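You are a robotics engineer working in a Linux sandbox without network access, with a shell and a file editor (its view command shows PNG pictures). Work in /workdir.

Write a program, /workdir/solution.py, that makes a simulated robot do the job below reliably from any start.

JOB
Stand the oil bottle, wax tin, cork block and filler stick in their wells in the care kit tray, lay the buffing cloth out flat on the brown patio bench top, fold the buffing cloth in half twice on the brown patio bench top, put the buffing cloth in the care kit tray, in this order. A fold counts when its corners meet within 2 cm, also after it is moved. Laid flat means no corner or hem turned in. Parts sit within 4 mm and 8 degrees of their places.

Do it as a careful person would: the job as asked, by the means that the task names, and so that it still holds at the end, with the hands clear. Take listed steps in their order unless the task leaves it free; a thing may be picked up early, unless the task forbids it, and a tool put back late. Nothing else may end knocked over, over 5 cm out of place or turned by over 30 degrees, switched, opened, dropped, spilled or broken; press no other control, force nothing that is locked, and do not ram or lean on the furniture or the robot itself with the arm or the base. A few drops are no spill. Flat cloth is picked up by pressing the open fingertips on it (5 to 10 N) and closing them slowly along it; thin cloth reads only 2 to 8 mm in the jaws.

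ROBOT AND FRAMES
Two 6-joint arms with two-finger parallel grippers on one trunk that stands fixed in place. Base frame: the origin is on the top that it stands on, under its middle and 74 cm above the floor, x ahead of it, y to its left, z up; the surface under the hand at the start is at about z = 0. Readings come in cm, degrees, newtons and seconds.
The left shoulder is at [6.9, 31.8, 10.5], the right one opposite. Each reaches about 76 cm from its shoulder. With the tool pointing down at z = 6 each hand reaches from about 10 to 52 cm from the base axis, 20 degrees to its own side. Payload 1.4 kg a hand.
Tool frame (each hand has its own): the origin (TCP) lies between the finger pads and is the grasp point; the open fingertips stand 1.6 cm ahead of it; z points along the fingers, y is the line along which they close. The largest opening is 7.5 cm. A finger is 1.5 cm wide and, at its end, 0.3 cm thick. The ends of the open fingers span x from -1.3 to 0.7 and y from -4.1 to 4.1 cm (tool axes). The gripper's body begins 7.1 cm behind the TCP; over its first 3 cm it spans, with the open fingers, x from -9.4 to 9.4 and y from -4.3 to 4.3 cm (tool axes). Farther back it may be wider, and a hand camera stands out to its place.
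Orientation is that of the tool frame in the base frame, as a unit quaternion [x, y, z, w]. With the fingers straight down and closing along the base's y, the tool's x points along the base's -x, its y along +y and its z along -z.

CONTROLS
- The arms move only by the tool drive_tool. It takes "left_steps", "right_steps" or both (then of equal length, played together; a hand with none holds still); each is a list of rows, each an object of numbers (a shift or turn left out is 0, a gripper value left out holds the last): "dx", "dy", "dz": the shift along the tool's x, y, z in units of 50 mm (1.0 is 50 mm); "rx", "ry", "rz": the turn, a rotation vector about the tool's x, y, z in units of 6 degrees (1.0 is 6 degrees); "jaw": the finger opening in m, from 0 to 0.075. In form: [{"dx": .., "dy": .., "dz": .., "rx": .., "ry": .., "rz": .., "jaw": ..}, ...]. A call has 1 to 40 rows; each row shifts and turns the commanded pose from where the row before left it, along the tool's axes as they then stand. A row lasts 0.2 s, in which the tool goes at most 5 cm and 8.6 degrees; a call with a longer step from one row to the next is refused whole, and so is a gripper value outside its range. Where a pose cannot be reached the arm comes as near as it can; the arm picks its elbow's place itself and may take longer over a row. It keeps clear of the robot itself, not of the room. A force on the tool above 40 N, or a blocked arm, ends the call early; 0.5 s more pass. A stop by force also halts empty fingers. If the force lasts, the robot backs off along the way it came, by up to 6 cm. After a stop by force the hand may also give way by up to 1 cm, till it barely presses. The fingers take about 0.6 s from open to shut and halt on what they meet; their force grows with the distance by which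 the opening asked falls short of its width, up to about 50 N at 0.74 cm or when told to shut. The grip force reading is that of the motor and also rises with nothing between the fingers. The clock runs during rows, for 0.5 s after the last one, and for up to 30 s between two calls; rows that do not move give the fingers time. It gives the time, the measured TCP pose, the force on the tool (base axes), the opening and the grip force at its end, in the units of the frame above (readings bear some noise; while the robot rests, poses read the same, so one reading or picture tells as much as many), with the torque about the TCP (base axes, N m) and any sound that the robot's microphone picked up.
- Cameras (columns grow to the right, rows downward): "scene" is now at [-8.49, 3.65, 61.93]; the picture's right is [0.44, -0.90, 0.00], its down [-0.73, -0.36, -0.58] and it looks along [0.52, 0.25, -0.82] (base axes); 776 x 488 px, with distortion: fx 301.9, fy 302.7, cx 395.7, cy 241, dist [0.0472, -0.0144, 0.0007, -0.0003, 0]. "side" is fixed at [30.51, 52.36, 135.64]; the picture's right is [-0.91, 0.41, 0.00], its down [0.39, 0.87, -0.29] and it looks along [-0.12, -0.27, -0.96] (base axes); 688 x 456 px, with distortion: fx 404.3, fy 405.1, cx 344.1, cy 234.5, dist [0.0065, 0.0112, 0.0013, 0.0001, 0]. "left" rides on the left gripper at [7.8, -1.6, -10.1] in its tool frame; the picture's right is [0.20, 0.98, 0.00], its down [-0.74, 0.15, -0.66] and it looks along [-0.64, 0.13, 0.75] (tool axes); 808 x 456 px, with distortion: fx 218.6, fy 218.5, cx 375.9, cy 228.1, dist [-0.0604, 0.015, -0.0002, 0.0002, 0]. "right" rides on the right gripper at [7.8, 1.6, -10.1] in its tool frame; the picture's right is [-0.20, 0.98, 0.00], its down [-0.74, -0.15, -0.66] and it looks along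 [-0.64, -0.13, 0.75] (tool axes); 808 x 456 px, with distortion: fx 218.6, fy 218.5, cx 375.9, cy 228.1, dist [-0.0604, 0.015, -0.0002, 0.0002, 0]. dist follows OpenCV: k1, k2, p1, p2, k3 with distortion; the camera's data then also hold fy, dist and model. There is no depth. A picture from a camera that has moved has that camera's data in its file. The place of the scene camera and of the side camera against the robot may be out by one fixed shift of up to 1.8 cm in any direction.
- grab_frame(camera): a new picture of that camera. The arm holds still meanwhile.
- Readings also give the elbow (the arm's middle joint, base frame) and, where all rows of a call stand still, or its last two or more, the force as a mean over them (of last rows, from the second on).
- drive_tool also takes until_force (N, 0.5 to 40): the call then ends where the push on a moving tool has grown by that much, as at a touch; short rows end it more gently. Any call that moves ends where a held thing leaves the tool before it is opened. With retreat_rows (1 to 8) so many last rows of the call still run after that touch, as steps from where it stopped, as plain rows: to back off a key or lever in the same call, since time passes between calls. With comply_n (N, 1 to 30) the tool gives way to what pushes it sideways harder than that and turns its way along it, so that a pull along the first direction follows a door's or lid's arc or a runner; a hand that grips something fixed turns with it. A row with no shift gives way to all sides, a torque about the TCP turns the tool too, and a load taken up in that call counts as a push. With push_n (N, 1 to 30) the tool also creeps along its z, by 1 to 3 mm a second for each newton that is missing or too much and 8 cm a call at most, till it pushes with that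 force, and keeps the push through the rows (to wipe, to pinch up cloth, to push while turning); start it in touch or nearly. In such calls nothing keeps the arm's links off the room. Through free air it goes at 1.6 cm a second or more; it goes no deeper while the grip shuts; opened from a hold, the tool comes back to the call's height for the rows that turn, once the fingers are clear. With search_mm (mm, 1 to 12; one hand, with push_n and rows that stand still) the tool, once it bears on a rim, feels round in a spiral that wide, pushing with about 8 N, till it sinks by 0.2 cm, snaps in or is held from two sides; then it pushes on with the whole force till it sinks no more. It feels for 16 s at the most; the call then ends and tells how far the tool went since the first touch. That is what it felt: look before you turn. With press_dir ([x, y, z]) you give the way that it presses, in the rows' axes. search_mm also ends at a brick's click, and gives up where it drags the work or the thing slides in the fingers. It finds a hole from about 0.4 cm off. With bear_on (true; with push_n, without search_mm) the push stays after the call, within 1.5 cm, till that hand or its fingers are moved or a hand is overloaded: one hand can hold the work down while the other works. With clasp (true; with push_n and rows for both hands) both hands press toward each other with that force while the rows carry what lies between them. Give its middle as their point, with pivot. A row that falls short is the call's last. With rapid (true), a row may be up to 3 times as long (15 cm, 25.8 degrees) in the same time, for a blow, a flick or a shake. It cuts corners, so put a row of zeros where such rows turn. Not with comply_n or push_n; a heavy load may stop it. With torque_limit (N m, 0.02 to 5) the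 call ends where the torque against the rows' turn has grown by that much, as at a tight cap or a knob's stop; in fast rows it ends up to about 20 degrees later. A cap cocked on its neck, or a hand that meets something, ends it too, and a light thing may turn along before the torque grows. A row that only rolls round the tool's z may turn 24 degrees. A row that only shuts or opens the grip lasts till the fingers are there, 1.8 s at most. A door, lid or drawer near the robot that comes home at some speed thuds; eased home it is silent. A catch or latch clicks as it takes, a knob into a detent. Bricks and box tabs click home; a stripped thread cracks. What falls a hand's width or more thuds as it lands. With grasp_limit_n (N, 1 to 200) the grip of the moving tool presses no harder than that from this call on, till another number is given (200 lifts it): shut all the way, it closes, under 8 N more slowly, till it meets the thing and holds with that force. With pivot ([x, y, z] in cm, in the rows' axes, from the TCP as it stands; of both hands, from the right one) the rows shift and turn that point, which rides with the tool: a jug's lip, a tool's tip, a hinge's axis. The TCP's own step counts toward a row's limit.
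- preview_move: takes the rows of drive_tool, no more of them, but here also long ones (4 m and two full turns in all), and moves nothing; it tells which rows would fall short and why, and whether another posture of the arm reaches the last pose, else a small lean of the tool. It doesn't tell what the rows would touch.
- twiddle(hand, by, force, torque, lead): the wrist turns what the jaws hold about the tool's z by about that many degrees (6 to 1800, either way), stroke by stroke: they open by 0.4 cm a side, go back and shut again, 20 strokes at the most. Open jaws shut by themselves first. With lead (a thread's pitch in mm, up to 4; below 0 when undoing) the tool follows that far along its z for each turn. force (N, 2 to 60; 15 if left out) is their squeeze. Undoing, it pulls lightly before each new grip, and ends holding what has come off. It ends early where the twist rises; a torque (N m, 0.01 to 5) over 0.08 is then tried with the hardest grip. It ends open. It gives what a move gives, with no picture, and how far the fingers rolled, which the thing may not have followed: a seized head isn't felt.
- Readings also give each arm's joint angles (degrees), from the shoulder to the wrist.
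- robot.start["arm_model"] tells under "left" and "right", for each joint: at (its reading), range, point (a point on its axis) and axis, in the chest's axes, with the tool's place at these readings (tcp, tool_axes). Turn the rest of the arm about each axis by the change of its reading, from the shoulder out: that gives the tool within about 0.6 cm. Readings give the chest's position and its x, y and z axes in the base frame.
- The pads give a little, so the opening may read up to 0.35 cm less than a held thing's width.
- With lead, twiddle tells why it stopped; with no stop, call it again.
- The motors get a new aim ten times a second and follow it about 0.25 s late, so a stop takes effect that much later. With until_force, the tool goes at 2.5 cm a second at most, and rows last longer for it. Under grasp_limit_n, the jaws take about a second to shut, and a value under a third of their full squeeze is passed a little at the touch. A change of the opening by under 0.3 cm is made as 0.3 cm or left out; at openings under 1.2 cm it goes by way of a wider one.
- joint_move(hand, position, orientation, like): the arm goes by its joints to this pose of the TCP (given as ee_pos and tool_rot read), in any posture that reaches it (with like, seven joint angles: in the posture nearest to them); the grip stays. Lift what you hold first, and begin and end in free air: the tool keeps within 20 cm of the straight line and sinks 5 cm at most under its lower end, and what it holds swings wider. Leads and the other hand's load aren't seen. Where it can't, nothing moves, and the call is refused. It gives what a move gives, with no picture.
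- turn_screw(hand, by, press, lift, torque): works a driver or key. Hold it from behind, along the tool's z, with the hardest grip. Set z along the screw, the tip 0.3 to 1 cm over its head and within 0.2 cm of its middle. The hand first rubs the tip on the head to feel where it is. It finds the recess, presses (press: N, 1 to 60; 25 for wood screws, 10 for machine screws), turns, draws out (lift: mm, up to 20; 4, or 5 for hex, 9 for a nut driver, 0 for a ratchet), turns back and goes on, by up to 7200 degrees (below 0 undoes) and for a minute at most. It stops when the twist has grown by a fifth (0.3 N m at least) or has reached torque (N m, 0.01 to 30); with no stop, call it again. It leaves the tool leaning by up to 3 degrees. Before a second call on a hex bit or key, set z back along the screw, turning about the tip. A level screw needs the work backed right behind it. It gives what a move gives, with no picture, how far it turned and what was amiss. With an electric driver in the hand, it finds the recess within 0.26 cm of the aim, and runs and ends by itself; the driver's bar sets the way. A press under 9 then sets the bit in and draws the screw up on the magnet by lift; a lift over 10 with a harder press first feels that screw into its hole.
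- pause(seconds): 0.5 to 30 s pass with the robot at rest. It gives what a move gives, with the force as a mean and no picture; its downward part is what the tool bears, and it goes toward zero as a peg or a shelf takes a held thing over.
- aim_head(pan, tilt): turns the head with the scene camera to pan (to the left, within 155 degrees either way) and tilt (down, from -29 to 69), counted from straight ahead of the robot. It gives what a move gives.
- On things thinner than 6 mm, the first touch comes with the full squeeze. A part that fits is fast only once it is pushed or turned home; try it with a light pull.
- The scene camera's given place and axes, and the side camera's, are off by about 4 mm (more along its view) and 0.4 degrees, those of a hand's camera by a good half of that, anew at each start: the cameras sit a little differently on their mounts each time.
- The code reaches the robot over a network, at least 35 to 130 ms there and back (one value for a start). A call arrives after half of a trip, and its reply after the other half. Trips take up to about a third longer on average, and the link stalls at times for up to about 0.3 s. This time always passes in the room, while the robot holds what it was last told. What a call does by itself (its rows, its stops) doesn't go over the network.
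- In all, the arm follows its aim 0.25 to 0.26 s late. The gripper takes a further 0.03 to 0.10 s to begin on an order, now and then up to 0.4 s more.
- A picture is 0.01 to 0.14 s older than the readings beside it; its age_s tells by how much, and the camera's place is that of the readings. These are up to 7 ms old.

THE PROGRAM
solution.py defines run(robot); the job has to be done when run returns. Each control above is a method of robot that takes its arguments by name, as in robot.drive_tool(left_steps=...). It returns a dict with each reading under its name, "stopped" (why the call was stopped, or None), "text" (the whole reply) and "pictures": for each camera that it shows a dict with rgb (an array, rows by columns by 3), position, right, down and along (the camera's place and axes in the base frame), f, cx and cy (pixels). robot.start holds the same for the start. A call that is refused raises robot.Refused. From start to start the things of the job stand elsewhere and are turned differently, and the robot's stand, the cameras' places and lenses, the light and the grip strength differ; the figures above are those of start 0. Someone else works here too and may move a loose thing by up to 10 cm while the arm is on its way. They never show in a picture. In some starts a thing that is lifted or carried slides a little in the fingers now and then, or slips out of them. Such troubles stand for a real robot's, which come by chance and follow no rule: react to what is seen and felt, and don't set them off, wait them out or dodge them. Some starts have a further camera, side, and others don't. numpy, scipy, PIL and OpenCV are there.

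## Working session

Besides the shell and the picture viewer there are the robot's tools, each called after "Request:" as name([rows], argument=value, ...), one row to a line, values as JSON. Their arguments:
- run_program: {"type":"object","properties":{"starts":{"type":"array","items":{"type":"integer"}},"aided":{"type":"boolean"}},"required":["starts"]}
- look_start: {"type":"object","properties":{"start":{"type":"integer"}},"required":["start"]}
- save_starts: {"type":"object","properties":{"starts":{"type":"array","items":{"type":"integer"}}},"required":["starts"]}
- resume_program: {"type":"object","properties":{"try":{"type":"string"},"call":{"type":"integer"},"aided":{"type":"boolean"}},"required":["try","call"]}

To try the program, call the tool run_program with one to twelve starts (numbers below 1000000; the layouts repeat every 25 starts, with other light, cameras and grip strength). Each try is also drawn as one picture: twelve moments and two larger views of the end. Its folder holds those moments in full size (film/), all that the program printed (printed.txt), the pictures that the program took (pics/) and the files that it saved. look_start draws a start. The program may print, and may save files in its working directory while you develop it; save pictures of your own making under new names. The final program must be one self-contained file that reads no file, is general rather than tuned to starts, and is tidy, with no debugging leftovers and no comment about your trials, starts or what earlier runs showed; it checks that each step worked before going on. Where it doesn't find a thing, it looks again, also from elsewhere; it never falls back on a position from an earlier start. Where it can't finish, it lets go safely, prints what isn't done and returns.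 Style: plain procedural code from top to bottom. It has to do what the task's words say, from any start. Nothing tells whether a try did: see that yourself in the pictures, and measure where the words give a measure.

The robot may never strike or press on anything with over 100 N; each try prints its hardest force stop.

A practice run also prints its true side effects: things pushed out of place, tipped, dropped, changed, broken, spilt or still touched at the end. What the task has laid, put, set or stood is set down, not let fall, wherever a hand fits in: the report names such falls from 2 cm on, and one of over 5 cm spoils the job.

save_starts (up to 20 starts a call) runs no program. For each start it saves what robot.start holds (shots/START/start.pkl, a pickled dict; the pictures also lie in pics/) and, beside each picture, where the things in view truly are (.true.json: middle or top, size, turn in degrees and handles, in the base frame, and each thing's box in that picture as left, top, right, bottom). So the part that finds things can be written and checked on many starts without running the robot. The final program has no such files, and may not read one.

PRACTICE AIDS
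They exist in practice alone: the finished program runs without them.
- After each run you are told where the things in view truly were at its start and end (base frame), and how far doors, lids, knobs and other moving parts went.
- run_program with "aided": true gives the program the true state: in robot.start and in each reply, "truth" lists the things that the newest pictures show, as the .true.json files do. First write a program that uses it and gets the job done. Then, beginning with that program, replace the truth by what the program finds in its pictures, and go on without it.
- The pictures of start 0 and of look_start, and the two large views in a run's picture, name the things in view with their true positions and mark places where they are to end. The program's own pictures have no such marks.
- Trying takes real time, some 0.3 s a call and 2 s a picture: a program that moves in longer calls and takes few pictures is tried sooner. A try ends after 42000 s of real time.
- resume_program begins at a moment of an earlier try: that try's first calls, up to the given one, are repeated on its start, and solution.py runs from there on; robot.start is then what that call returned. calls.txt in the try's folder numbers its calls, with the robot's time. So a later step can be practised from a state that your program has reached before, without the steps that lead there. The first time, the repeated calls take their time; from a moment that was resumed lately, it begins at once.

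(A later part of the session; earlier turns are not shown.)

```bash
cd /workdir/dev; cat src/00_head.py src/10_geometry.py src/20_hand.py src/40_motion.py
```

```text
"""Stock the care kit tray: stand four parts in their wells, then flatten, fold and stow the cloth.

Lengths are in cm and angles in degrees, in the robot's base frame unless said otherwise.
"""
import itertools
import math
import re
from types import SimpleNamespace

import cv2
import numpy as np
from scipy import ndimage
from scipy.optimize import least_squares
from scipy.spatial.transform import Rotation

HANDS = ("left", "right")
UP = np.array([0.0, 0.0, 1.0])
DOWN = np.diag([-1.0, 1.0, -1.0])

# The arms: pan, shoulder, elbow, wrist pitch, wrist side and roll.
ARM_BASE = {"left": np.array([6.0, 30.0, 10.5]), "right": np.array([6.0, -30.0, 10.5])}
SHOULDER_OUT, UPPER_ARM, WRIST_LINK = 2.0, 26.4, 7.4
FOREARM = np.array([24.5, 0.0, 6.0])
TOOL_OFFSET = np.array([4.4, 0.0, 16.63])
FINGERTIP = np.array([0.1, 0.0, 1.6])
JOINT_LOW = np.array([-148.0, -88.0, -68.0, -178.0, -88.0, -118.0])
JOINT_HIGH = np.array([148.0, 118.0, 57.0, -2.0, 88.0, 118.0])
STRETCHED = -46.0
# The room that the arms keep between their generously drawn outlines: in general, and while they work hand in hand.
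BERTH, CLOSE_BERTH = 1.2, -5.0
FRICTION_LAG = np.array([0.37, 1.12, 0.86, 0.78, 0.7, 0.74])
STIFFNESS = np.array([80.0, 80.0, 80.0, 10.0, 10.0, 10.0])
# How far out an arm may be: its joints' zeros, its base's place, and its camera's place and aim.
ERROR_SPREAD = np.array([1.5, 1.5, 2.0, 2.5, 2.5, 4.0] + [2.0] * 3 + [0.15] * 3 + [0.3] * 3)
# Tool poses from which a hand's camera sees the tray: offset from the tray, pitch, side tilt and roll.
CALIBRATION_VIEWS = {
    "left": (((0, 4, 20), 22, 0, 0), ((12, -4, 19), 27, 0, 0), ((8, 8, 19), 22, 0, -40),
             ((-2, -12, 20), 25, 0, 50), ((-6, 0, 18), 15, 20, 0)),
    "right": (((0, -14, 22), 35, 0, 0), ((-10, -14, 20), 22, 0, 0), ((-12, -8, 22), 30, 0, -40),
              ((6, -20, 20), 27, 0, 50), ((6, -24, 24), 35, 30, 40)),
}

# The tray, in its own frame: the origin is under its middle, x points to the rack with the wells.
TRAY_HALF, TRAY_HEIGHT, TRAY_FLOOR, RACK_TOP = (16.5, 12.8), 3.6, 0.6, 2.3
BAY_CENTRE, BAY_HALF = np.array([-3.93, 0.0]), (11.94, 12.17)
RACK_CENTRE, RACK_HALF = np.array([12.2, 0.0]), (3.67, 12.17)
TRAY_WALLS = (((-16.19, 0), (0.31, 12.8)), ((8.27, 0), (0.26, 12.8)), ((16.19, 0), (0.31, 12.8)),
              ((0, -12.49), (16.5, 0.31)), ((0, 12.49), (16.5, 0.31)))

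# Colours against the bench's, as logarithms (brightness when lit from above, red over green, green over blue),
# and how loosely they hold: steel mirrors what is round it.
AMBER, BROWN, BLACK = (-0.1, 0.2, 0.3, 1), (-0.1, 0.02, 0.13, 1), (-0.35, -0.25, -0.25, 1)
STEEL, YELLOW, CORK = (0.15, -0.22, -0.12, 2.2), (0.31, -0.07, 0.7, 1), (0.25, -0.03, 0.11, 1)
GREY, GREEN, ORANGE = (0.5, -0.19, -0.17, 1), (0.1, -0.3, -0.16, 1), (0.24, 0.02, 0.16, 1)
SHADE = np.array([-0.75, 0.07, 0.06])
# The parts in the order of the job. A size is a radius or two half sides; grip is how far above the foot
# the fingers end; sure is the score from which a sighting counts.
# A profile runs from the foot to the top's middle: share of the size, height, colour from there on.
PARTS = (
    SimpleNamespace(name="oil bottle", size=(1.95,), height=10.4, grip=4.0, sure=0.95, well=(2.08,), seat=np.array([12.28, -8.85]),
                    profile=((1, 0, BROWN), (1, 7.25, AMBER), (0.59, 8.55, BLACK), (0.59, 10.4, BLACK), (0, 10.4, None))),
    SimpleNamespace(name="wax tin", size=(2.7,), height=3.8, grip=2.05, sure=1.0, well=(2.83,), seat=np.array([12.28, -2.23]),
                    profile=((1, 0, STEEL), (1, 3.8, None), (0.91, 3.8, YELLOW), (0, 3.8, None))),
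    SimpleNamespace(name="cork block", size=(2.8, 1.8), height=3.8, grip=2.05, sure=1.25, well=(2.95, 1.95), seat=np.array([12.28, 5.02]),
                    profile=((1, 0, CORK), (1, 3.8, CORK), (0, 3.8, None))),
    SimpleNamespace(name="filler stick", size=(0.9,), height=6.8, grip=4.3, sure=1.05, well=(1.03,), seat=np.array([12.28, 9.84]),
                    profile=((1, 0, GREY), (1, 2.0, GREEN), (1, 4.35, ORANGE), (1, 6.8, ORANGE), (0, 6.8, None))),
)
GRIP_FORCE, GRIP_SLACK, RELEASE_SLACK = 40.0, 2.4, 1.0
CLOTH_SIDE, FOLDED_SIDE, PINCH_OPENING, RIDGE_OPENING, ARCH_OPENING, SIDE_OPENING = 35.0, 17.5, 4.0, 4.4, 6.4, 4.5
# How much may seem to be missing at a corner that isn't turned in.
CORNER_GAP = 1.3
# Where the halved cloth lies for the second fold, and how hard the fingers bear down to move more than its top layer.
STRIP_PLACE, LAYERS_FORCE, SCOOP_FORCE = np.array([40.6, -19.0]), 12.0, 6.0
# How hanging cloth is brought down, in shares of the way and of the height: onto the bench, or over its edge.
SWOOP = (0, 0.11, 0.4, 0.69, 0.89, 0.99, 1), (1, 0.91, 0.74, 0.54, 0.3, 0.1, 0)
DRAG = (0, 0, 0.14, 0.55, 0.84, 1), (1, 0.33, 0.32, 0.26, 0.08, 0)
# --------------------------------------------------------------------------- geometry


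def rot(vector):
    """Rotation matrix of a rotation vector in degrees."""
    return cv2.Rodrigues(np.radians(np.asarray(vector, float)))[0]


def rotvec(matrix):
    """Rotation vector, in degrees, of a rotation matrix."""
    return np.degrees(cv2.Rodrigues(np.ascontiguousarray(matrix, float))[0].ravel())


def rot_x(angle):
    c, s = math.cos(math.radians(angle)), math.sin(math.radians(angle))
    return np.array([[1, 0, 0], [0, c, -s], [0, s, c]])


def rot_y(angle):
    c, s = math.cos(math.radians(angle)), math.sin(math.radians(angle))
    return np.array([[c, 0, s], [0, 1, 0], [-s, 0, c]])


def rot_z(angle):
    c, s = math.cos(math.radians(angle)), math.sin(math.radians(angle))
    return np.array([[c, -s, 0], [s, c, 0], [0, 0, 1]])


def attitude(yaw, pitch=0.0):
    """Tool axes with level jaws, the fingers tipped from straight down towards the heading yaw."""
    return rot_z(yaw) @ rot_y(-pitch) @ DOWN


def norm(vector):
    return float(np.linalg.norm(vector))


def unit(vector):
    return np.asarray(vector, float) / max(norm(vector), 1e-9)


def heading(vector):
    return math.degrees(math.atan2(vector[1], vector[0]))


def direction(angle):
    return np.array([math.cos(math.radians(angle)), math.sin(math.radians(angle))])


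def wrap(angle, period=360.0):
    return (angle + period / 2) % period - period / 2


def at_height(point, z):
    return np.array([point[0], point[1], z], float)


def compose(a, b):
    """Poses are pairs of position and axes; this is pose b, given in frame a, in a's parent frame."""
    return a[0] + a[1] @ b[0], a[1] @ b[1]


def invert(pose):
    return -pose[1].T @ pose[0], pose[1].T


def nudge(pose, change):
    """The pose shifted by change[:3] and turned by change[3:], both in the parent's axes."""
    return pose[0] + change[:3], rot(change[3:6]) @ pose[1]


def blend(a, b, share):
    return a[0] + (b[0] - a[0]) * share, a[1] @ rot(rotvec(a[1].T @ b[1]) * share)


def place_points(pose, points):
    return np.asarray(points) @ pose[1].T + pose[0]


def grid_points(xs, ys, cell, z=0.0):
    """A level grid of points; x grows with the rows and y with the columns."""
    x, y = np.mgrid[xs[0]:xs[1] + cell / 2:cell, ys[0]:ys[1] + cell / 2:cell]
    return np.stack([x, y, np.full(x.shape, float(z))], -1)


# --------------------------------------------------------------------------- arm model


def tip_pose(point, axes):
    """The tool's pose with the fingertips at a point."""
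    return np.asarray(point, float) - axes @ FINGERTIP, axes


def tip_of(pose):
    return pose[0] + pose[1] @ FINGERTIP


def chain(hand, q):
    """Elbow, wrist and tool pose for the joint angles (all zero: upper arm upright, tool down)."""
    axes = rot_z(q[0])
    point = ARM_BASE[hand] + axes[:, 0] * SHOULDER_OUT
    axes = axes @ rot_y(q[1])
    elbow = point + axes[:, 2] * UPPER_ARM
    axes = axes @ rot_y(q[2])
    wrist = elbow + axes @ FOREARM
    axes = axes @ rot_y(q[3])
    point = wrist - axes[:, 2] * WRIST_LINK
    axes = axes @ rot_x(q[4]) @ rot_z(q[5]) @ DOWN
    return elbow, wrist, (point + axes @ TOOL_OFFSET, axes)


def forward(hand, q):
    return chain(hand, q)[2]


def inverse(hand, pose):
    """Joint angles for a tool pose, or None beyond the arm's length."""
    point = pose[0] - pose[1] @ TOOL_OFFSET - ARM_BASE[hand]
    pan = heading(point)
    m = rot_z(-pan) @ pose[1] @ DOWN
    pitch = math.atan2(m[0, 2], m[2, 2])
    out = math.hypot(point[0], point[1]) - SHOULDER_OUT + WRIST_LINK * math.sin(pitch)
    up = point[2] + WRIST_LINK * math.cos(pitch)
    fore = math.hypot(FOREARM[0], FOREARM[2])
    cosine = (out ** 2 + up ** 2 - UPPER_ARM ** 2 - fore ** 2) / (2 * UPPER_ARM * fore)
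    if abs(cosine) > 1:
        return None
    bend = math.acos(cosine)
    shoulder = math.atan2(out, up) - math.atan2(fore * math.sin(bend), UPPER_ARM + fore * cosine)
    elbow = bend - math.atan2(FOREARM[0], FOREARM[2])
    side, roll = -math.asin(max(-1.0, min(1.0, m[1, 2]))), math.atan2(m[1, 0], m[1, 1])
    return np.r_[pan, np.degrees([shoulder, elbow, pitch - shoulder - elbow, side, roll])]


def true_pose(job, hand, q, errors=None):
    """Where the tool really is at these joint readings, by the calibration."""
    errors = job.errors[hand] if errors is None else errors
    position, axes = forward(hand, q + errors[:6])
    return position + errors[6:9], axes


def camera_pose(job, hand, q, errors=None):
    errors = job.errors[hand] if errors is None else errors
    return compose(true_pose(job, hand, q, errors), nudge(job.mount[hand], errors[9:15]))


def joint_low(height):
    """The joints' lower limits for a tool at this height; high up, the arm mustn't be quite stretched."""
    return JOINT_LOW + (0, 0, np.clip((height - 14) / 2.5, 0, 12), 0, 0, 0)


def joints_for(job, hand, pose, margin=2.5):
    """The joint readings at which the tool really has this pose, or None if it can't get there."""
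    q = inverse(hand, (pose[0] - job.errors[hand][6:9], pose[1]))
    if q is None:
        return None
    q = q - job.errors[hand][:6]
    return q if np.all(q > joint_low(pose[0][2]) + margin) and np.all(q < JOINT_HIGH - margin) else None


# --------------------------------------------------------------------------- cameras


def given_pose(picture):
    u, _, v = np.linalg.svd(np.array([picture["right"], picture["down"], picture["along"]]).T)
    return np.array(picture["position"], float), u @ v


def make_view(picture):
    """A picture with its lens and its camera's pose."""
    return SimpleNamespace(
        rgb=np.ascontiguousarray(picture["rgb"]), pose=given_pose(picture), given=given_pose(picture),
        focal=np.array([picture["f"], picture.get("fy", picture["f"])]),
        centre=np.array([picture["cx"], picture["cy"]]),
        dist=np.array(picture.get("dist", np.zeros(5)), float), hidden=np.zeros(picture["rgb"].shape[:2], bool))


def project(view, points, pose=None):
    """Pixel positions of points; those behind the camera land far outside the picture."""
    position, axes = pose or view.pose
    local = (np.asarray(points, float) - position) @ axes
    depth = np.maximum(local[..., 2], 1e-3)
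    x, y = local[..., 0] / depth, local[..., 1] / depth
    k1, k2, p1, p2, k3 = view.dist
    r2 = np.minimum(x * x + y * y, 4 if k2 < 0 else 9)
    gain = 1 + r2 * (k1 + r2 * (k2 + r2 * k3))
    u = x * gain + 2 * p1 * x * y + p2 * (r2 + 2 * x * x)
    v = y * gain + 2 * p2 * x * y + p1 * (r2 + 2 * y * y)
    return np.stack([u, v], -1) * view.focal + view.centre


def rays(view, pixels):
    pixels = np.asarray(pixels, float)
    matrix = np.array([[view.focal[0], 0, view.centre[0]], [0, view.focal[1], view.centre[1]], [0, 0, 1]])
    flat = cv2.undistortPointsIter(pixels.reshape(-1, 1, 2), matrix, view.dist, None, None, (3, 30, 1e-5))
    return np.concatenate([flat.reshape(pixels.shape), np.ones(pixels.shape[:-1] + (1,))], -1) @ view.pose[1].T


def on_plane(view, pixels, z):
    """The points at height z that the pixels show."""
    ray = rays(view, pixels)
    return view.pose[0] + ray * ((z - view.pose[0][2]) / np.minimum(ray[..., 2], -1e-3))[..., None]


def sample(image, pixels, outside=0.0):
    """Interpolated values of a float image at an array of pixel positions."""
    pixels = np.asarray(pixels, np.float32)
    count = pixels.size // 2
    flat = np.zeros((count // 1024 + 1, 1024, 2), np.float32)
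    flat.reshape(-1, 2)[:count] = np.clip(pixels.reshape(-1, 2), -1e4, 1e4)
    values = cv2.remap(image, flat, None, cv2.INTER_LINEAR, borderValue=(outside,) * 3)
    return values.reshape(-1, *image.shape[2:])[:count].reshape(pixels.shape[:-1] + image.shape[2:])


def visible(view, pixels):
    """Which pixels lie in the picture and aren't behind the robot's own hand."""
    return sample(view.hidden.astype(np.float32), pixels, 1.0) < 0.01


def smooth(view, sigma):
    return cv2.GaussianBlur(view.rgb.astype(np.float32), (0, 0), sigma)


def find_edges(view, image, points, tangents, normals, signs, reach):
    """Search across each model edge for the step in the image that it should make.

    The image rises along the normal where the sign is 1 and falls where it is -1; with several
    channels, the strongest step of any kind counts. Gives the indices of the edges that were found,
    their pixels and the unit normals in the picture.
    """
    pixels = project(view, points)
    along = project(view, points + 0.02 * tangents) - pixels
    across = np.c_[-along[:, 1], along[:, 0]] / (np.linalg.norm(along, axis=1)[:, None] + 1e-12)
    across *= np.sign(((project(view, points + 0.02 * normals) - pixels) * across).sum(1))[:, None]
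    usable = np.flatnonzero((signs != 0) & visible(view, pixels + 3 * across) & visible(view, pixels - 3 * across))
    offsets = np.arange(-reach - 0.5, reach + 0.51, 0.25)
    profile = sample(image, pixels[usable, None] + offsets[:, None] * across[usable, None])
    slope = profile[:, 4:] - profile[:, :-4]
    slope = np.linalg.norm(slope, axis=2) if slope.ndim == 3 else slope * signs[usable, None]
    offsets = offsets[2:-2]
    best = np.argmax(slope * np.exp(-0.5 * (offsets / reach) ** 2), axis=1)
    inner, row = np.clip(best, 1, len(offsets) - 2), np.arange(len(usable))
    before, peak, after = slope[row, inner - 1], slope[row, inner], slope[row, inner + 1]
    shift = offsets[inner] + 0.25 * np.clip((before - after) / (2 * (before - 2 * peak + after) - 1e-6), -1, 1)
    good = (best == inner) & (peak > 2)
    found = usable[good]
    return found, pixels[found] + shift[good, None] * across[found], across[found]
# --------------------------------------------------------------------------- the hand's shape


def box_corners(xs, ys, zs):
    return np.array([(x, y, z) for x in xs for y in ys for z in zs], float)


def finger_corners(side, opening):
    """The corners of a finger in the tool's frame: four at its tip, then four at its root."""
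    inner = side * opening / 2
    return np.r_[box_corners((-1.2, 0.6), (inner, inner + side * 0.35), (1.6,)),
                 box_corners((-6.2, 1.8), (inner, inner + side * 2.1), (-6.6,))]


def hide_hand(view, mount, opening):
< truncated lines 340-385 >
... return place_points(pose, -TOOL_OFFSET) + rot_z(q[0]) @ rot_y(sum(q[1:4])) @ (5.6, 0, -0.9)


def clearance(job, hand, poses, opening):
    """The least distance between the hand and the things around, for each of these poses."""
    points = hand_points(job, hand, opening)
    may_touch = (points[:, 2] > -3) & (np.arange(len(points)) >= len(job.load[hand]))
    points = np.array([place_points(pose, points) for pose in poses])
    joints = [inverse(hand, pose) for pose in poses]
    motors = np.array([pose[0] + 30 * UP if q is None else wrist_motor(q, pose) for q, pose in zip(joints, poses)])
    return np.min([points[:, ~may_touch, 2].min(1)] + [np.minimum(distance_to(thing, points).min(1), distance_to(thing, motors) - 3.4)
                                                       for thing in obstacles(job)], axis=0)


def arm_gap(job, q):
    """The room between the two arms at these joint angles, each taken as a string of balls."""
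    radii, clouds = np.r_[[5.0] * 7, 7.0, 6.5, 5.5, [4.5] * 3, 3.7, 4.2, 4.2, 4.0, 3.7, 2.6, 2.2], []
    for hand in HANDS:
        elbow, wrist, pose = chain(hand, q[hand])
        gripper = [(-4.4, 0, -16.6), (-4.4, 0, -12.1), (-4.4, 0, -8.1), (-2, 0, -4.1), (0, 0, 0), job.mount[hand][0]]
        clouds.append(np.r_[np.linspace(ARM_BASE[hand] + SHOULDER_OUT * rot_z(q[hand][0])[:, 0], elbow, 7),
                            np.linspace(elbow, wrist, 7)[1:], [wrist_motor(q[hand], pose)], place_points(pose, gripper)])
    return (np.linalg.norm(clouds[0][:, None] - clouds[1], axis=-1) - radii[:, None] - radii).min()
# --------------------------------------------------------------------------- moving


class Trouble(Exception):
    """A step didn't go as planned; its text says how."""


def read_pose(reading, hand):
    return np.array(reading[hand + "_ee_pos"], float), Rotation.from_quat(reading[hand + "_tool_rot"]).as_matrix()


def note(job, reading):
    """Keep the readings of a reply."""
    job.reading = reading
    for hand, side in zip(HANDS, (-1, 1)):
        j = reading[hand + "_joint angles"]
        job.q[hand] = np.array([side * j[0], j[1], j[3] - 90, j[4] - 90, -side * (j[5] - 90), -side * j[6]])


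def tool(job, hand):
    return true_pose(job, hand, job.q[hand])


def width(job, hand):
    return job.reading[hand + "_width"]


def reachable(job, hand, pose):
    return joints_for(job, hand, pose) is not None


def row_between(a, b):
    shift, turn = a[1].T @ (b[0] - a[0]) / 5, rotvec(a[1].T @ b[1]) / 6
    return dict(zip(("dx", "dy", "dz", "rx", "ry", "rz"), np.r_[shift, turn].round(6).tolist()))


def steps_between(a, b, step, turn):
    return max(norm(b[0] - a[0]) / step, norm(rotvec(a[1].T @ b[1])) / turn)


def drive(job, rows, **options):
    """Play rows; gives why the call was stopped or fell short, and then the arms are commanded to where they are."""
    try:
        note(job, job.robot.drive_tool(**{hand + "_steps": steps for hand, steps in rows.items()}, **options))
    except job.robot.Refused as refusal:
        raise Trouble(refusal)
    problem = job.reading["stopped"] or next((line for line in job.reading["text"].splitlines() if "out of reach" in line), None)
    if problem:
        job.command.update({hand: read_pose(job.reading, hand) for hand in (HANDS if job.reading["stopped"] else rows)})
    return problem


def send(job, commands, jaws=None, **options):
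    """Play equally long lists of commanded poses, splitting the steps that are too long for a row.

    jaws gives a hand's opening, or a list of openings for its steps. Cloth that shifts between the fingers
    stops a call as a lost thing does; then the rest is played on.
    """
    count, openings = len(next(iter(commands.values()))), {hand: np.atleast_1d(opening) for hand, opening in (jaws or {}).items()}
    poses, hands, done, stops = {hand: commands.get(hand, [job.command[hand]] * count) for hand in HANDS}, list(commands), 0, 0
    while done < count:
        rows, steps, last = {hand: [] for hand in hands}, [], dict(job.command)
        for k in range(done, count):
            pieces = 1 + int(max(steps_between(last[hand], poses[hand][k], 4.8, 8.3) for hand in hands))
            if len(steps) + pieces > 40 and steps:
                break
            steps += [k] * pieces
            for hand in hands:
                between = [blend(last[hand], poses[hand][k], piece / pieces) for piece in range(pieces + 1)]
                rows[hand] += [row_between(a, b) for a, b in zip(between, between[1:])]
                last[hand] = poses[hand][k]
                if hand in openings and (k < len(openings[hand]) or stops and k == done):
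                    rows[hand][-pieces]["jaw"] = min(float(openings[hand][min(k, len(openings[hand]) - 1)]), 7.5) / 100
        previous, job.command, done = job.command, last, steps[-1] + 1
        try:
            problem = drive(job, rows, **options)
        except Trouble:
            job.command = previous
            raise
        if problem:
            row = re.search(r"row (\d+).*held thing left", problem)
            if not row or not job.on_cloth or stops > 8:
                raise Trouble(problem)
            hands, done, stops = HANDS, steps[min(int(row[1]), len(steps)) - 1], stops + 1


def give(hand, q, force):
    """How far the soft joints give way when the fingertips bear down with a force."""
    tips = [tip_of(forward(hand, q + 0.1 * step))[2] for step in np.r_[np.zeros((1, 6)), np.eye(6)]]
    return np.degrees(force * np.degrees((np.array(tips[1:]) - tips[0]) / 0.1) / 100 / STIFFNESS)


def keeps_apart(job, paths):
    """Whether the arms keep their berth along these paths, or at least come no nearer than they are."""
    least = min(job.berth, arm_gap(job, job.q) - 0.3)
    return all(arm_gap(job, {**job.q, **dict(zip(paths, step))}) > least for step in zip(*paths.values()))


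def follow(job, paths, jaws=None, forces=None, **options):
    """Take the joints through equally long paths, each command leading by the joint's friction.

    forces tells for each hand and step how hard the fingertips are to bear down.
    """
    if not keeps_apart(job, paths):
        raise Trouble("the arms would meet")
    commands = {}
    for hand, path in paths.items():
        previous, commanded = job.q[hand], inverse(hand, job.command[hand])
        lead = 0 if commanded is None else np.clip(commanded - previous, -FRICTION_LAG, FRICTION_LAG)
        commands[hand] = []
        for k, q in enumerate(path):
            aim = q - give(hand, q, forces[hand][k]) if forces else q
            moves = np.abs(aim - previous) > 0.04
            lead, previous = np.where(moves, np.sign(aim - previous) * FRICTION_LAG, lead), np.where(moves, aim, previous)
            commands[hand].append(forward(hand, aim + lead))
    send(job, commands, jaws, **options)


def learn_drift(job, hand, q, share=0.25):
    """After a free move to these joint angles, correct what the arm is believed to be commanded to."""
    wanted, reached = forward(hand, q), forward(hand, job.q[hand])
    miss = np.r_[reached[0] - wanted[0], rotvec(reached[1] @ wanted[1].T)]
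    job.command[hand] = nudge(job.command[hand], miss * max(share, 0.8 * (norm(miss[:3]) > 0.6)))
    return norm(miss[:3])


def eased(length):
    """Shares of a way of so many full steps, with shorter steps at both ends."""
    speeds = np.r_[0.35, 0.7, np.ones(max(0, math.ceil(length - 1.8))), 0.6, 0.3] if length > 1 else np.ones(2)
    return np.cumsum(speeds) / speeds.sum()


def must_reach(job, hand, pose):
    q = joints_for(job, hand, pose, -8)
    if q is None:
        raise Trouble(f"the {hand} hand can't reach {pose[0].round(1)}")
    return np.clip(q, JOINT_LOW, JOINT_HIGH)


def glide(job, routes, step=2.5, jaws=None):
    """Move the hands in straight lines through their routes' poses, in step with each other."""
    routes = {hand: [tool(job, hand), *route] for hand, route in routes.items()}
    legs = np.max([[steps_between(a, b, step, 6) + 1e-6 for a, b in zip(route, route[1:])] for route in routes.values()], axis=0)
    marks = np.interp(eased(legs.sum()) * legs.sum(), np.r_[0, np.cumsum(legs)], np.arange(len(legs) + 1))
    places = [(min(int(mark), len(legs) - 1), mark) for mark in marks]
    follow(job, {hand: [must_reach(job, hand, blend(route[leg], route[leg + 1], mark - leg)) for leg, mark in places]
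                 for hand, route in routes.items()}, jaws)


def joint_paths(job, routes, step=3.5):
    """Paths that turn each joint evenly from one pose of a route to the next, in step with each other."""
    stops = {hand: np.array([job.q[hand], *(must_reach(job, hand, pose) for pose in route)]) for hand, route in routes.items()}
    legs = 1e-6
    for hand, qs in stops.items():
        poses = [[forward(hand, q) for q in np.linspace(a, b, 5)] for a, b in zip(qs, qs[1:])]
        legs = np.maximum(legs, [4 * max(steps_between(a, b, step, 7) for a, b in zip(leg, leg[1:])) for leg in poses])
    marks = eased(legs.sum()) * legs.sum()
    return {hand: np.array([np.interp(marks, np.r_[0, np.cumsum(legs)], joint) for joint in qs.T]).T
            for hand, qs in stops.items()}


def raised(job, hand, pose, height):
    """The pose lifted straight up till the fingertips are at least at that height."""
    tip = tip_of(pose)
    return pose if tip[2] >= height else nearest_pose(job, hand, at_height(tip, height), pose[1], joints_for(job, hand, pose))


def spare_room(job, hand, path, opening):
    """By how much a path clears everything beyond the berth that is wanted; that is less near its two ends."""
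    poses = [true_pose(job, hand, q) for q in (job.q[hand], *path)]
    tips, room = np.array([tip_of(pose) for pose in poses]), clearance(job, hand, poses, opening)
    spare = []
    for values, wanted in ((room, 2.5), (tips[:, 2], 6.0)):
        allowed = [values[end] - 0.3 + 0.4 * np.linalg.norm(tips[:, :2] - tips[end, :2], axis=1) for end in (0, -1)]
        spare.append((values - np.minimum(wanted, np.min(allowed, axis=0))).min())
    return min(spare)


def travel(job, goals, jaws=None):
    """Take the hands to their goals through free air, going as high as it takes to clear everything."""
    options = []
    for height in (0, 8, 10.5, 13, 16, 20, 25, 30):
        paths = joint_paths(job, {hand: [raised(job, hand, pose, height * share) for pose, share in (
            (tool(job, hand), 0.5), (tool(job, hand), 1), (goal, 1), (goal, 0.5), (goal, 0))] for hand, goal in goals.items()})
        options.append((min(spare_room(job, hand, path, max(width(job, hand), (jaws or {}).get(hand, 0)))
                            for hand, path in paths.items()), paths))
        if options[-1][0] >= 0:
            break
    spare, paths = max(options, key=lambda option: option[0])
    if spare < -1.2:
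        raise Trouble("there is no free way for the hand")
    if len(goals) == 2 and not keeps_apart(job, paths):
        for hand in HANDS if keeps_apart(job, {"left": paths["left"]}) else HANDS[::-1]:
            travel(job, {hand: goals[hand]}, jaws and {hand: jaws[hand]})
        return
    follow(job, paths, jaws)
    if max(learn_drift(job, hand, path[-1]) for hand, path in paths.items()) > 3.5:
        raise Trouble("a hand didn't get to its place")


def carry(job, routes, axes=None, step=2.5):
    """Move the fingertips in straight lines through points, the tools keeping as near as they can to these axes."""
    poses = {hand: [] for hand in routes}
    for hand, route in routes.items():
        start, q = tool(job, hand), job.q[hand]
        points = np.array([tip_of(start), *route], float)
        for along in np.arange(1, 3 * len(route) + 1) / 3:
            tip = np.array([np.interp(along, np.arange(len(points)), values) for values in points.T])
            wanted = blend(start, (start[0], axes[hand]), min(1.0, along / min(2, len(route))))[1] if axes else start[1]
            poses[hand].append(nearest_pose(job, hand, tip, wanted, q))
            q = must_reach(job, hand, poses[hand][-1])
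    follow(job, joint_paths(job, poses, step))


def come_to(job, goals, step=1.5):
    """Go straight to poses nearby, let the arms settle and learn how far they fall short."""
    glide(job, {hand: [pose] for hand, pose in goals.items()}, step)
    note(job, job.robot.pause(seconds=0.5))
    for hand, pose in goals.items():
        learn_drift(job, hand, must_reach(job, hand, pose), 0.5)


def set_jaws(job, openings, **options):
    """Open or shut the fingers of still hands through these lists of openings."""
    send(job, {hand: [job.command[hand]] * len(steps) for hand, steps in openings.items()}, openings, **options)


def bearing(hand, point):
    return heading(point[:2] - ARM_BASE[hand][:2])


def within_reach(job, hand, pose, margin=4.0):
    """The pose, with the tool tipped outward by as little as it takes for the arm to get there."""
    axis = -rot_z(bearing(hand, pose[0]))[:, 1]
    for tip in np.arange(0, 100, 1.5):
        tipped = pose[0], rot(axis * tip) @ pose[1]
        if joints_for(job, hand, tipped, margin) is not None:
            return tipped
    raise Trouble(f"the {hand} hand can't reach {pose[0].round(1)}")


def nearest_pose(job, hand, tip, axes, q=None):
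    """The pose with the fingertips at a point whose axes come as near to these as the arm allows without going straight."""
    exact = joints_for(job, hand, tip_pose(tip, axes), 7)
    if exact is not None and exact[2] > STRETCHED:
        return tip_pose(tip, axes)
    low, high = joint_low(tip[2] + 1.6) + 7, JOINT_HIGH - 7
    q = np.array([bearing(hand, tip), 20, -10, -60, 0, 0]) if q is None else np.clip(q, low + 0.1, high - 0.1)

    def misfit(q):
        pose = true_pose(job, hand, q)
        out = (pose[0] - pose[1] @ TOOL_OFFSET - ARM_BASE[hand])[:2] @ direction(q[0])
        return np.r_[(tip_of(pose) - tip) * 60, rotvec(pose[1] @ axes.T), 30 * max(0, 5 - out), 2 * max(0, STRETCHED - q[2])]

    pose = true_pose(job, hand, least_squares(misfit, q, bounds=(low, high), max_nfev=40, ftol=1e-4).x)
    if norm(tip_of(pose) - tip) > 0.5:
        raise Trouble(f"the {hand} hand can't reach {np.round(tip, 1)}")
    return pose


def easy_pose(job, hand, point, roll=0.0, pitch=0.0):
    """The tool at a point, tipped outward by that pitch or as much more as it takes to get there."""
    point = np.asarray(point, float)
    return within_reach(job, hand, (point, rot_z(bearing(hand, point)) @ rot_y(-pitch) @ rot_z(roll) @ DOWN))


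def rest_pose(job, hand, angle=None):
    """Raised and turned outward, clear of the work and of the scene camera's view of it."""
    angle = (55 if hand == "left" else -70) if angle is None else angle
    return easy_pose(job, hand, at_height(ARM_BASE[hand][:2] + 30 * direction(angle), 24), pitch=30)


def park(job, hands=HANDS):
    away = {hand: rest_pose(job, hand) for hand in hands if norm(rest_pose(job, hand)[0] - tool(job, hand)[0]) > 3}
    if away:
        travel(job, away)
```

```bash
cd /workdir/dev; cat src/70_cloth.py src/72_pinch.py
```

```text
# --------------------------------------------------------------------------- seeing the cloth


def yellowness(view):
    """Near 1 on the cloth, near 0 on wood and on white."""
    r, g, b = cv2.split(smooth(view, 0.7))
    return np.clip((g - b - 0.39 * (r - b)) / (g + b + 12) / 0.16, 0, 1) * (r > 0.9 * g)


def cloth_hue(view):
    """Like yellowness, but for close views, in which the cloth turns pale where it is seen at a slant."""
    r, g, b = cv2.split(smooth(view, 0.7))
    hue, sure = (g - b) / (np.abs(r - b) + 6), yellowness(view) > 0.9
    return np.clip(1 + (hue - (np.median(hue[sure]) if sure.any() else 0.7)) / 0.24, 0, 1) * (g - b > 0.14 * (g + b))


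def cloth_shape(job, view, z=0.2, cell=0.2):
    """The largest yellow patch, the tin aside, mapped on the level z, or None. Its outline runs anticlockwise."""
    tin = PARTS[1]
    hide_part(view, tin, seat_pose(job, tin))
    ground = grid_points((-25, 75), (-75, 100), cell, z)
    yellow = sample(yellowness(view) * ~view.hidden, project(view, ground))
    on_pale_wood = inside(TRAY_HALF, (2, 0), place_points(invert(job.tray), ground), np.array([-3, -1.5]))
    mask = cv2.morphologyEx((yellow > np.where(on_pale_wood, 0.75, 0.5)).astype(np.uint8), cv2.MORPH_OPEN, np.ones((3, 3)))
    _, patches = cv2.connectedComponents(cv2.morphologyEx(mask, cv2.MORPH_CLOSE, np.ones((5, 5))))
    areas = np.bincount(patches.ravel(), ((yellow > 0.85) * (patches > 0)).ravel()) * cell ** 2
    if areas.max() < 30:
        return None
    contour = cv2.findContours((patches == areas.argmax()).astype(np.uint8), cv2.RETR_EXTERNAL, cv2.CHAIN_APPROX_NONE)[0][0]
    mask = cv2.drawContours(np.zeros_like(mask), [contour], 0, 1, -1)
    points = ground[mask > 0][:, :2]
    return SimpleNamespace(outline=ground[contour[:, 0, 1], contour[:, 0, 0], :2], points=points, middle=points.mean(0),
                           cover=len(points) * (cell / CLOTH_SIDE) ** 2, cell=cell, origin=ground[0, 0, :2], level=z,
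                           depth=cv2.distanceTransform(mask, cv2.DIST_L2, 5) * cell)


def depth_in(shape, points):
    """How far points lie inside the shape's outline."""
    return sample(shape.depth, ((points - shape.origin) / shape.cell)[..., ::-1])


def see_cloth(job):
    """Get the arms out of the way and look for the cloth: on the bench first, then to the sides."""
    park(job)
    shape = cloth_shape(job, look_towards(job, (36, -18)))
    if shape and shape.middle[1] < 25:
        return shape
    travel(job, {"left": rest_pose(job, "left", 0)})
    for place in ((10, 60), (30, 40), (30, -45)):
        shape = cloth_shape(job, look_towards(job, place))
        if shape:
            return shape
    raise Trouble("the cloth isn't in sight")


def bench_edge(job):
    """The x at which the reddish bench top ends ahead of the robot."""
    park(job)
    view, ground = look_towards(job, (36, -18)), grid_points((45, 75), (-36, -6), 0.25)
    r, g, _ = cv2.split(smooth(view, 1.0))
    redness = np.median(sample(np.log((r + 3) / (g + 3)), project(view, ground)), axis=1)
    return ground[4 + np.argmax(redness[:-8] - redness[8:]), 0, 0]


def hem_pixels(view, yellow, points, normals, reach):
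    """Which of these points of an outline have the cloth's edge within reach along their normals, and the edge's pixels."""
    pixels = project(view, points[:, None] + np.linspace(-reach, reach, 41)[:, None] * normals[:, None])
    inside = sample(yellow, pixels) > 0.5
    found = visible(view, pixels).all(1) & inside[:, :2].all(1) & ~inside[:, -2:].any(1)
    return found, project(view, points + ((inside.mean(1) - 0.5) * 2 * reach)[:, None] * normals)[found]


def aim_by_cloth(job, hand, shape):
    """Correct where the fingertips are reckoned to be, by the cloth's outline in the hand's picture."""
    job.errors[hand][6:9] -= job.aim[hand]
    job.aim[hand] = np.zeros(3)
    view, tip = look(job, hand), tip_of(tool(job, hand))
    reckoned, yellow, change = view.pose, cloth_hue(view), np.zeros(6)
    along = np.roll(shape.outline, -4, 0) - np.roll(shape.outline, 4, 0)
    normals = np.c_[along[:, 1], -along[:, 0], np.zeros(len(along))] / (np.linalg.norm(along, axis=1)[:, None] + 1e-9)
    points = np.c_[shape.outline, np.full(len(along), shape.level)]
    near = np.flatnonzero(np.linalg.norm(points - tip, axis=1) < 27)[::4]
    for reach in (4.0, 2.4, 1.4, 1.0):
        found, pixels = hem_pixels(view, yellow, points[near], normals[near], reach)
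        if found.sum() < 8:
            return
        seen, facing = points[near[found]], normals[near[found]]

        def misfit(change):
            view.pose = nudge(reckoned, change)
            off = ((on_plane(view, pixels, shape.level) - seen) * facing).sum(1)
            return np.r_[off / (0.15 + np.linalg.norm(seen - tip, axis=1) / 70), change / (0.6, 0.6, 0.5, 0.3, 0.3, 0.5)]

        change = least_squares(misfit, change, loss="soft_l1", max_nfev=15).x
        view.pose = nudge(reckoned, change)
    job.aim[hand] = at_height(compose(view.pose, compose(invert(reckoned), (tip, np.eye(3))))[0] - tip, 0)
    job.errors[hand][6:9] += job.aim[hand]
    job.trace("aim", hand, job.aim[hand], change[2:], found.sum(), round(np.median(np.abs(misfit(change))), 1))


def cloth_reach(job, hand, line):
    """How far the cloth reaches to the left and to the right of a line through the fingertips, by the hand's camera."""
    view, frame = look(job, hand), (at_height(tip_of(tool(job, hand)), 0.2), rot_z(line))
    band, yellow = grid_points((0, 4), (8, 23), 0.1) * (1 if hand == "left" else -1, 1, 1), cloth_hue(view)
    inside = [sample(yellow, project(view, place_points(frame, band * (1, side, 1)))) > 0.5 for side in (1, -1)]
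    return [8 + 0.1 * np.median(np.cumprod(rows | np.roll(rows, -6, 1) & (np.arange(rows.shape[1]) < 140), 1).sum(1)) for rows in inside]


def sharp_corners(outline, most=125):
    """Indices of the points where an outline turns a corner of at most so many degrees."""
    ahead, behind = np.roll(outline, -18, 0) - outline, np.roll(outline, 18, 0) - outline
    angles = np.degrees(np.arctan2(ahead[:, 0] * behind[:, 1] - ahead[:, 1] * behind[:, 0], (ahead * behind).sum(1))) % 360
    angles += np.arange(len(angles)) * 1e-6
    least = np.min([np.roll(angles, shift) for shift in range(-15, 16)], axis=0)
    return np.flatnonzero((angles == least) & (angles < most))


def stretches(outline, corners, first, way):
    """Stretches of an outline from one of its corners, one way round: where each ends, how far it bows, and if at a corner."""
    order = (first + way * np.arange(len(outline) // 2)) % len(outline)
    points = outline[order] - outline[first]
    lengths = np.linalg.norm(points, axis=1) + 1e-9
    inward = way * np.tril(points[:, None, 0] * points[:, 1] - points[:, None, 1] * points[:, 0]) / lengths[:, None]
    bows = np.maximum(-inward, inward / 2).max(1)
    ends = {*np.flatnonzero(np.isin(order, corners)), *(np.argmax(lengths > length) for length in (21, 24.5, 28, 31.5))}
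    return [(outline[order[end]], bows[end], order[end] in corners) for end in ends if 19 < lengths[end] < CLOTH_SIDE + 3]


def four_sides(shape):
    """The quadrilateral that fits a shape: its corners, anticlockwise from the far left, the sides that follow them,
    how much cloth is missing at each corner, and how far the far side is shifted to the left against the near one."""
    centre, size, angle = cv2.minAreaRect(shape.outline.astype(np.float32))
    corners = cv2.boxPoints((centre, size, angle)).astype(float)
    turn = wrap(angle, 90)
    corners = corners[np.argsort([(heading(corner - centre) - turn) % 360 for corner in corners])]
    for band in (4.0, 2.0, 1.2):
        lines = []
        for a, b in zip(corners, np.roll(corners, -1, 0)):
            along, out = (shape.outline - a) @ unit(b - a) / norm(b - a), (shape.outline - a) @ direction(heading(b - a) - 90)
            points = shape.outline[(np.abs(along - 0.5) < 0.42) & (np.abs(out) < band)]
            dx, dy, x, y = cv2.fitLine(np.r_[points, [a, b]].astype(np.float32), cv2.DIST_L1, 0, 0.01, 0.01).ravel()
            lines.append((-dy, dx, dy * x - dx * y))
        crossings = np.cross(np.roll(lines, 1, 0), lines)
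        corners = crossings[:, :2] / crossings[:, 2:]
    tips = np.array([shape.outline[np.argsort(shape.outline @ unit(shape.middle - corner))[:3]].mean(0) for corner in corners])
    return SimpleNamespace(corners=corners, sides=np.linalg.norm(np.roll(corners, -1, 0) - corners, axis=1),
                           gaps=np.linalg.norm(shape.points - corners[:, None], axis=-1).min(1),
                           shear=(norm(tips[0] - tips[2]) - norm(tips[1] - tips[3])) / math.sqrt(2))
# --------------------------------------------------------------------------- pinching the cloth


def pinch_pose(job, hand, point, yaw):
    """The most upright clear pose, short of a straight arm, with level fingertips on a point and the tool turned to a heading."""
    level, options = float(ground_level(job, at_height(point, 0))), []
    for pitch in range(-36, 41, 4):
        poses = [tip_pose(at_height(point, level + z), attitude(yaw, pitch)) for z in (0, 4)]
        joints = [joints_for(job, hand, pose, 6) for pose in poses]
        if all(q is not None for q in joints):
            options.append((abs(pitch - 1) + max(0, STRETCHED - joints[0][2]), poses))
    return next((poses[0] for _, poses in sorted(options, key=lambda option: option[0]) if clearance(job, hand, poses, 5).min() > 1.5), None)


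def pinch_near(job, hand, shape, target, yaw, margin, skews):
    """The cost and pose of the best pinch near a point of the outline, with both fingertips well on the cloth.

    skews gives the cost of each turn of the tool away from the heading yaw.
    """
    points = shape.points[np.linalg.norm(shape.points - target, axis=1) < 8]
    options = []
    for skew, cost in skews.items():
        across = direction(yaw + skew + 90) * PINCH_OPENING / 2
        fits = np.min([depth_in(shape, points + side * across) for side in (-1, 0, 1)], axis=0) > margin
        if fits.any():
            point = points[np.argmin(np.linalg.norm(points - target, axis=1) + 100 * ~fits)]
            pose = pinch_pose(job, hand, point, yaw + skew)
            if pose:
                failures = sum(norm(point - spot) < 2.5 for spot in job.failed_spots)
                options.append((cost + norm(point - target) + 5 * (1 + pose[1][2, 2]) + 4 * failures, pose))
    return min(options, key=lambda option: option[0], default=(math.inf, None))


def yaw_of(pose):
    return wrap(heading(pose[1][:, 1]) - 90)


def bear_down(job, spots, forces, heights=(), shares=(0.6, 1)):
    """Bring the fingertips down at these poses through these heights and press with growing shares of these forces."""
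    follow(job, {hand: [must_reach(job, hand, above(pose, z)) for z in (*heights, *[0.1] * len(shares))] for hand, pose in spots.items()},
           forces={hand: np.r_[np.zeros(len(heights)), shares] * forces[hand] for hand in spots})


def press(job, spots, forces):
    """Settle just over these poses, then put the fingertips down and press with these forces."""
    come_to(job, {hand: above(pose, 1.6) for hand, pose in spots.items()})
    bear_down(job, spots, forces, (1.2, 0.7, 0.3, 0.1), (0.2, 0.5, 0.8, 1))


def shut_along(job, spots, force, opening, pressed=True):
    """Close the pressed fingertips slowly to an opening; should a call be stopped, press again and go on."""
    for _ in range(8):
        try:
            if not pressed:
                bear_down(job, spots, dict.fromkeys(spots, force))
            steps = 1 + int(max(width(job, hand) - opening for hand in spots) / 0.45)
            return set_jaws(job, {hand: np.linspace(width(job, hand), opening, steps + 1)[1:] if opening else [0] * 3
                                  for hand in spots}, grasp_limit_n=200)
        except Trouble:
            pressed = False


def pinch(job, spots, force=7.0, gathered=1.3):
    """Press the open fingertips on the cloth at these poses and close them along it, easing off for the last squeeze."""
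    press(job, spots, dict.fromkeys(spots, force))
    shut_along(job, spots, force, gathered)
    shut_along(job, spots, 4.0, 0, False)


def holds_cloth(job, hand):
    return 0.165 < width(job, hand) < 3


def let_go(job, hands, opening=PINCH_OPENING, rise=6.0):
    """Open the fingers and lift them off the cloth."""
    set_jaws(job, {hand: [opening] for hand in hands})
    carry(job, {hand: [tip_of(tool(job, hand)) + rise * UP] for hand in hands}, step=2)


def stroke(job, spots, shifts, jaws=None, force=3.0, rise=6.0):
    """Press the fingertips lightly on the cloth at these poses and slide them along the bench."""
    paths = {}
    for hand, pose in spots.items():
        poses = [pose] + [nearest_pose(job, hand, tip_of(pose) + at_height(share * shifts[hand], 0.1), pose[1], job.q[hand])
                          for share in np.linspace(0.2, 1, 5)]
        last = np.argmin(np.r_[clearance(job, hand, poses[1:], PINCH_OPENING + 0.5), 0] > 0.9)
        paths[hand] = [must_reach(job, hand, poses[min(k, last)]) for k in range(1, 6)]
    follow(job, paths, jaws, dict.fromkeys(paths, [force] * 5))
    carry(job, {hand: [tip_of(tool(job, hand)) + rise * UP] for hand in spots}, step=2)


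def hover(job, shape, spots, opening):
    """Take the hands over poses on the cloth, and let their cameras correct their aim by its shape, if that is given."""
    travel(job, {hand: above(pose, 4) for hand, pose in spots.items()}, dict.fromkeys(spots, opening))
    if shape:
        note(job, job.robot.pause(seconds=0.5))
        for hand in spots:
            aim_by_cloth(job, hand, shape)


def take(job, shape, spots, aim=True):
    """Pinch the cloth at these poses; a hand that comes up empty tries again a little further in."""
    job.failed_spots += [tip_of(pose)[:2] for pose in spots.values()]
    hover(job, shape if aim else None, spots, PINCH_OPENING)
    for attempt in range(1, 4):
        pinch(job, spots)
        spots = {hand: (pose[0] + at_height(0.6 * unit(shape.middle - tip_of(pose)[:2]), 0), pose[1])
                 for hand, pose in spots.items() if not holds_cloth(job, hand)}
        if not spots:
            return
        let_go(job, spots, PINCH_OPENING + 0.4 * attempt, 3.5)
    raise Trouble("the fingers don't get hold of the cloth")


def landing_pose(job, hand, point, yaw):
    """A clear pose with level fingertips on a point, turned from this heading by as little as the arm needs."""
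    for turn in sorted(range(-112, 113, 8), key=abs):
        pose = pinch_pose(job, hand, point, yaw + turn)
        if pose:
            return pose
    raise Trouble(f"the {hand} hand can't get down at {np.round(point, 1)}")


def lay_start(landing, way, height, swing=0.0):
    """Where the fingertips wait before they lay the cloth along a way that ends at the landing pose."""
    return tip_of(landing) + at_height(swing * unit(way) - way, height + swing / 4)


def draw_down(job, landings, way, height, swing=0.0, profile=SWOOP):
    """Draw the hanging cloth down along the bench; a swing back first makes its lower edge land further behind."""
    shares, levels = np.array(profile)
    curve = np.c_[np.outer(shares - 1, way), np.maximum(levels * height, 1.5)]
    lengths = np.r_[0, np.cumsum(np.linalg.norm(np.diff(curve, axis=0), axis=1))]
    marks = np.r_[np.arange(0 if swing else 2, lengths[-1] - 4, 3.9), lengths[-1] - np.array([3.5, 1.6, 0.5, 0])]
    offsets = [at_height(share * swing * unit(way) - way, height + swing / 4) for share in (0.62, 0.24) if swing]
    offsets += list(np.array([np.interp(marks, lengths, values) for values in curve.T]).T)
    paths = {}
    for hand, landing in landings.items():
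        start, paths[hand] = tool(job, hand), [job.q[hand]]
        for offset, share in zip(offsets, np.clip((np.arange(len(offsets)) - 1) / (len(offsets) - 4), 0, 1)):
            pose = nearest_pose(job, hand, tip_of(landing) + offset, blend(start, landing, share)[1], paths[hand][-1])
            paths[hand].append(must_reach(job, hand, pose))
    follow(job, {hand: path[1:] for hand, path in paths.items()})


def put_cloth_down(job):
    """After a mishap, lower what the hands may still hold, beside the tray or where they are, and get them clear."""
    for _ in range(4):
        tips = {hand: tip_of(tool(job, hand)) for hand in HANDS}
        high = {hand: tip for hand, tip in tips.items() if width(job, hand) < 3 and tip[2] > 6}
        try:
            if high:
                middle = np.mean(list(high.values()), axis=0)
                shift = at_height((36, -20) if len(high) == 2 or "right" in high else (30, left_lane(job) - 8), middle[2]) - middle
                shift *= middle[1] < 40
                carry(job, {hand: [tip + shift, at_height(tip + shift, 4)] for hand, tip in high.items()},
                      {hand: attitude(bearing(hand, tip + shift), 20) for hand, tip in high.items()})
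            low = [hand for hand in HANDS if width(job, hand) < 3 or tip_of(tool(job, hand))[2] < 3]
            return let_go(job, low) if low else None
        except Trouble:
            pass
    set_jaws(job, {hand: [PINCH_OPENING] for hand in HANDS})
```

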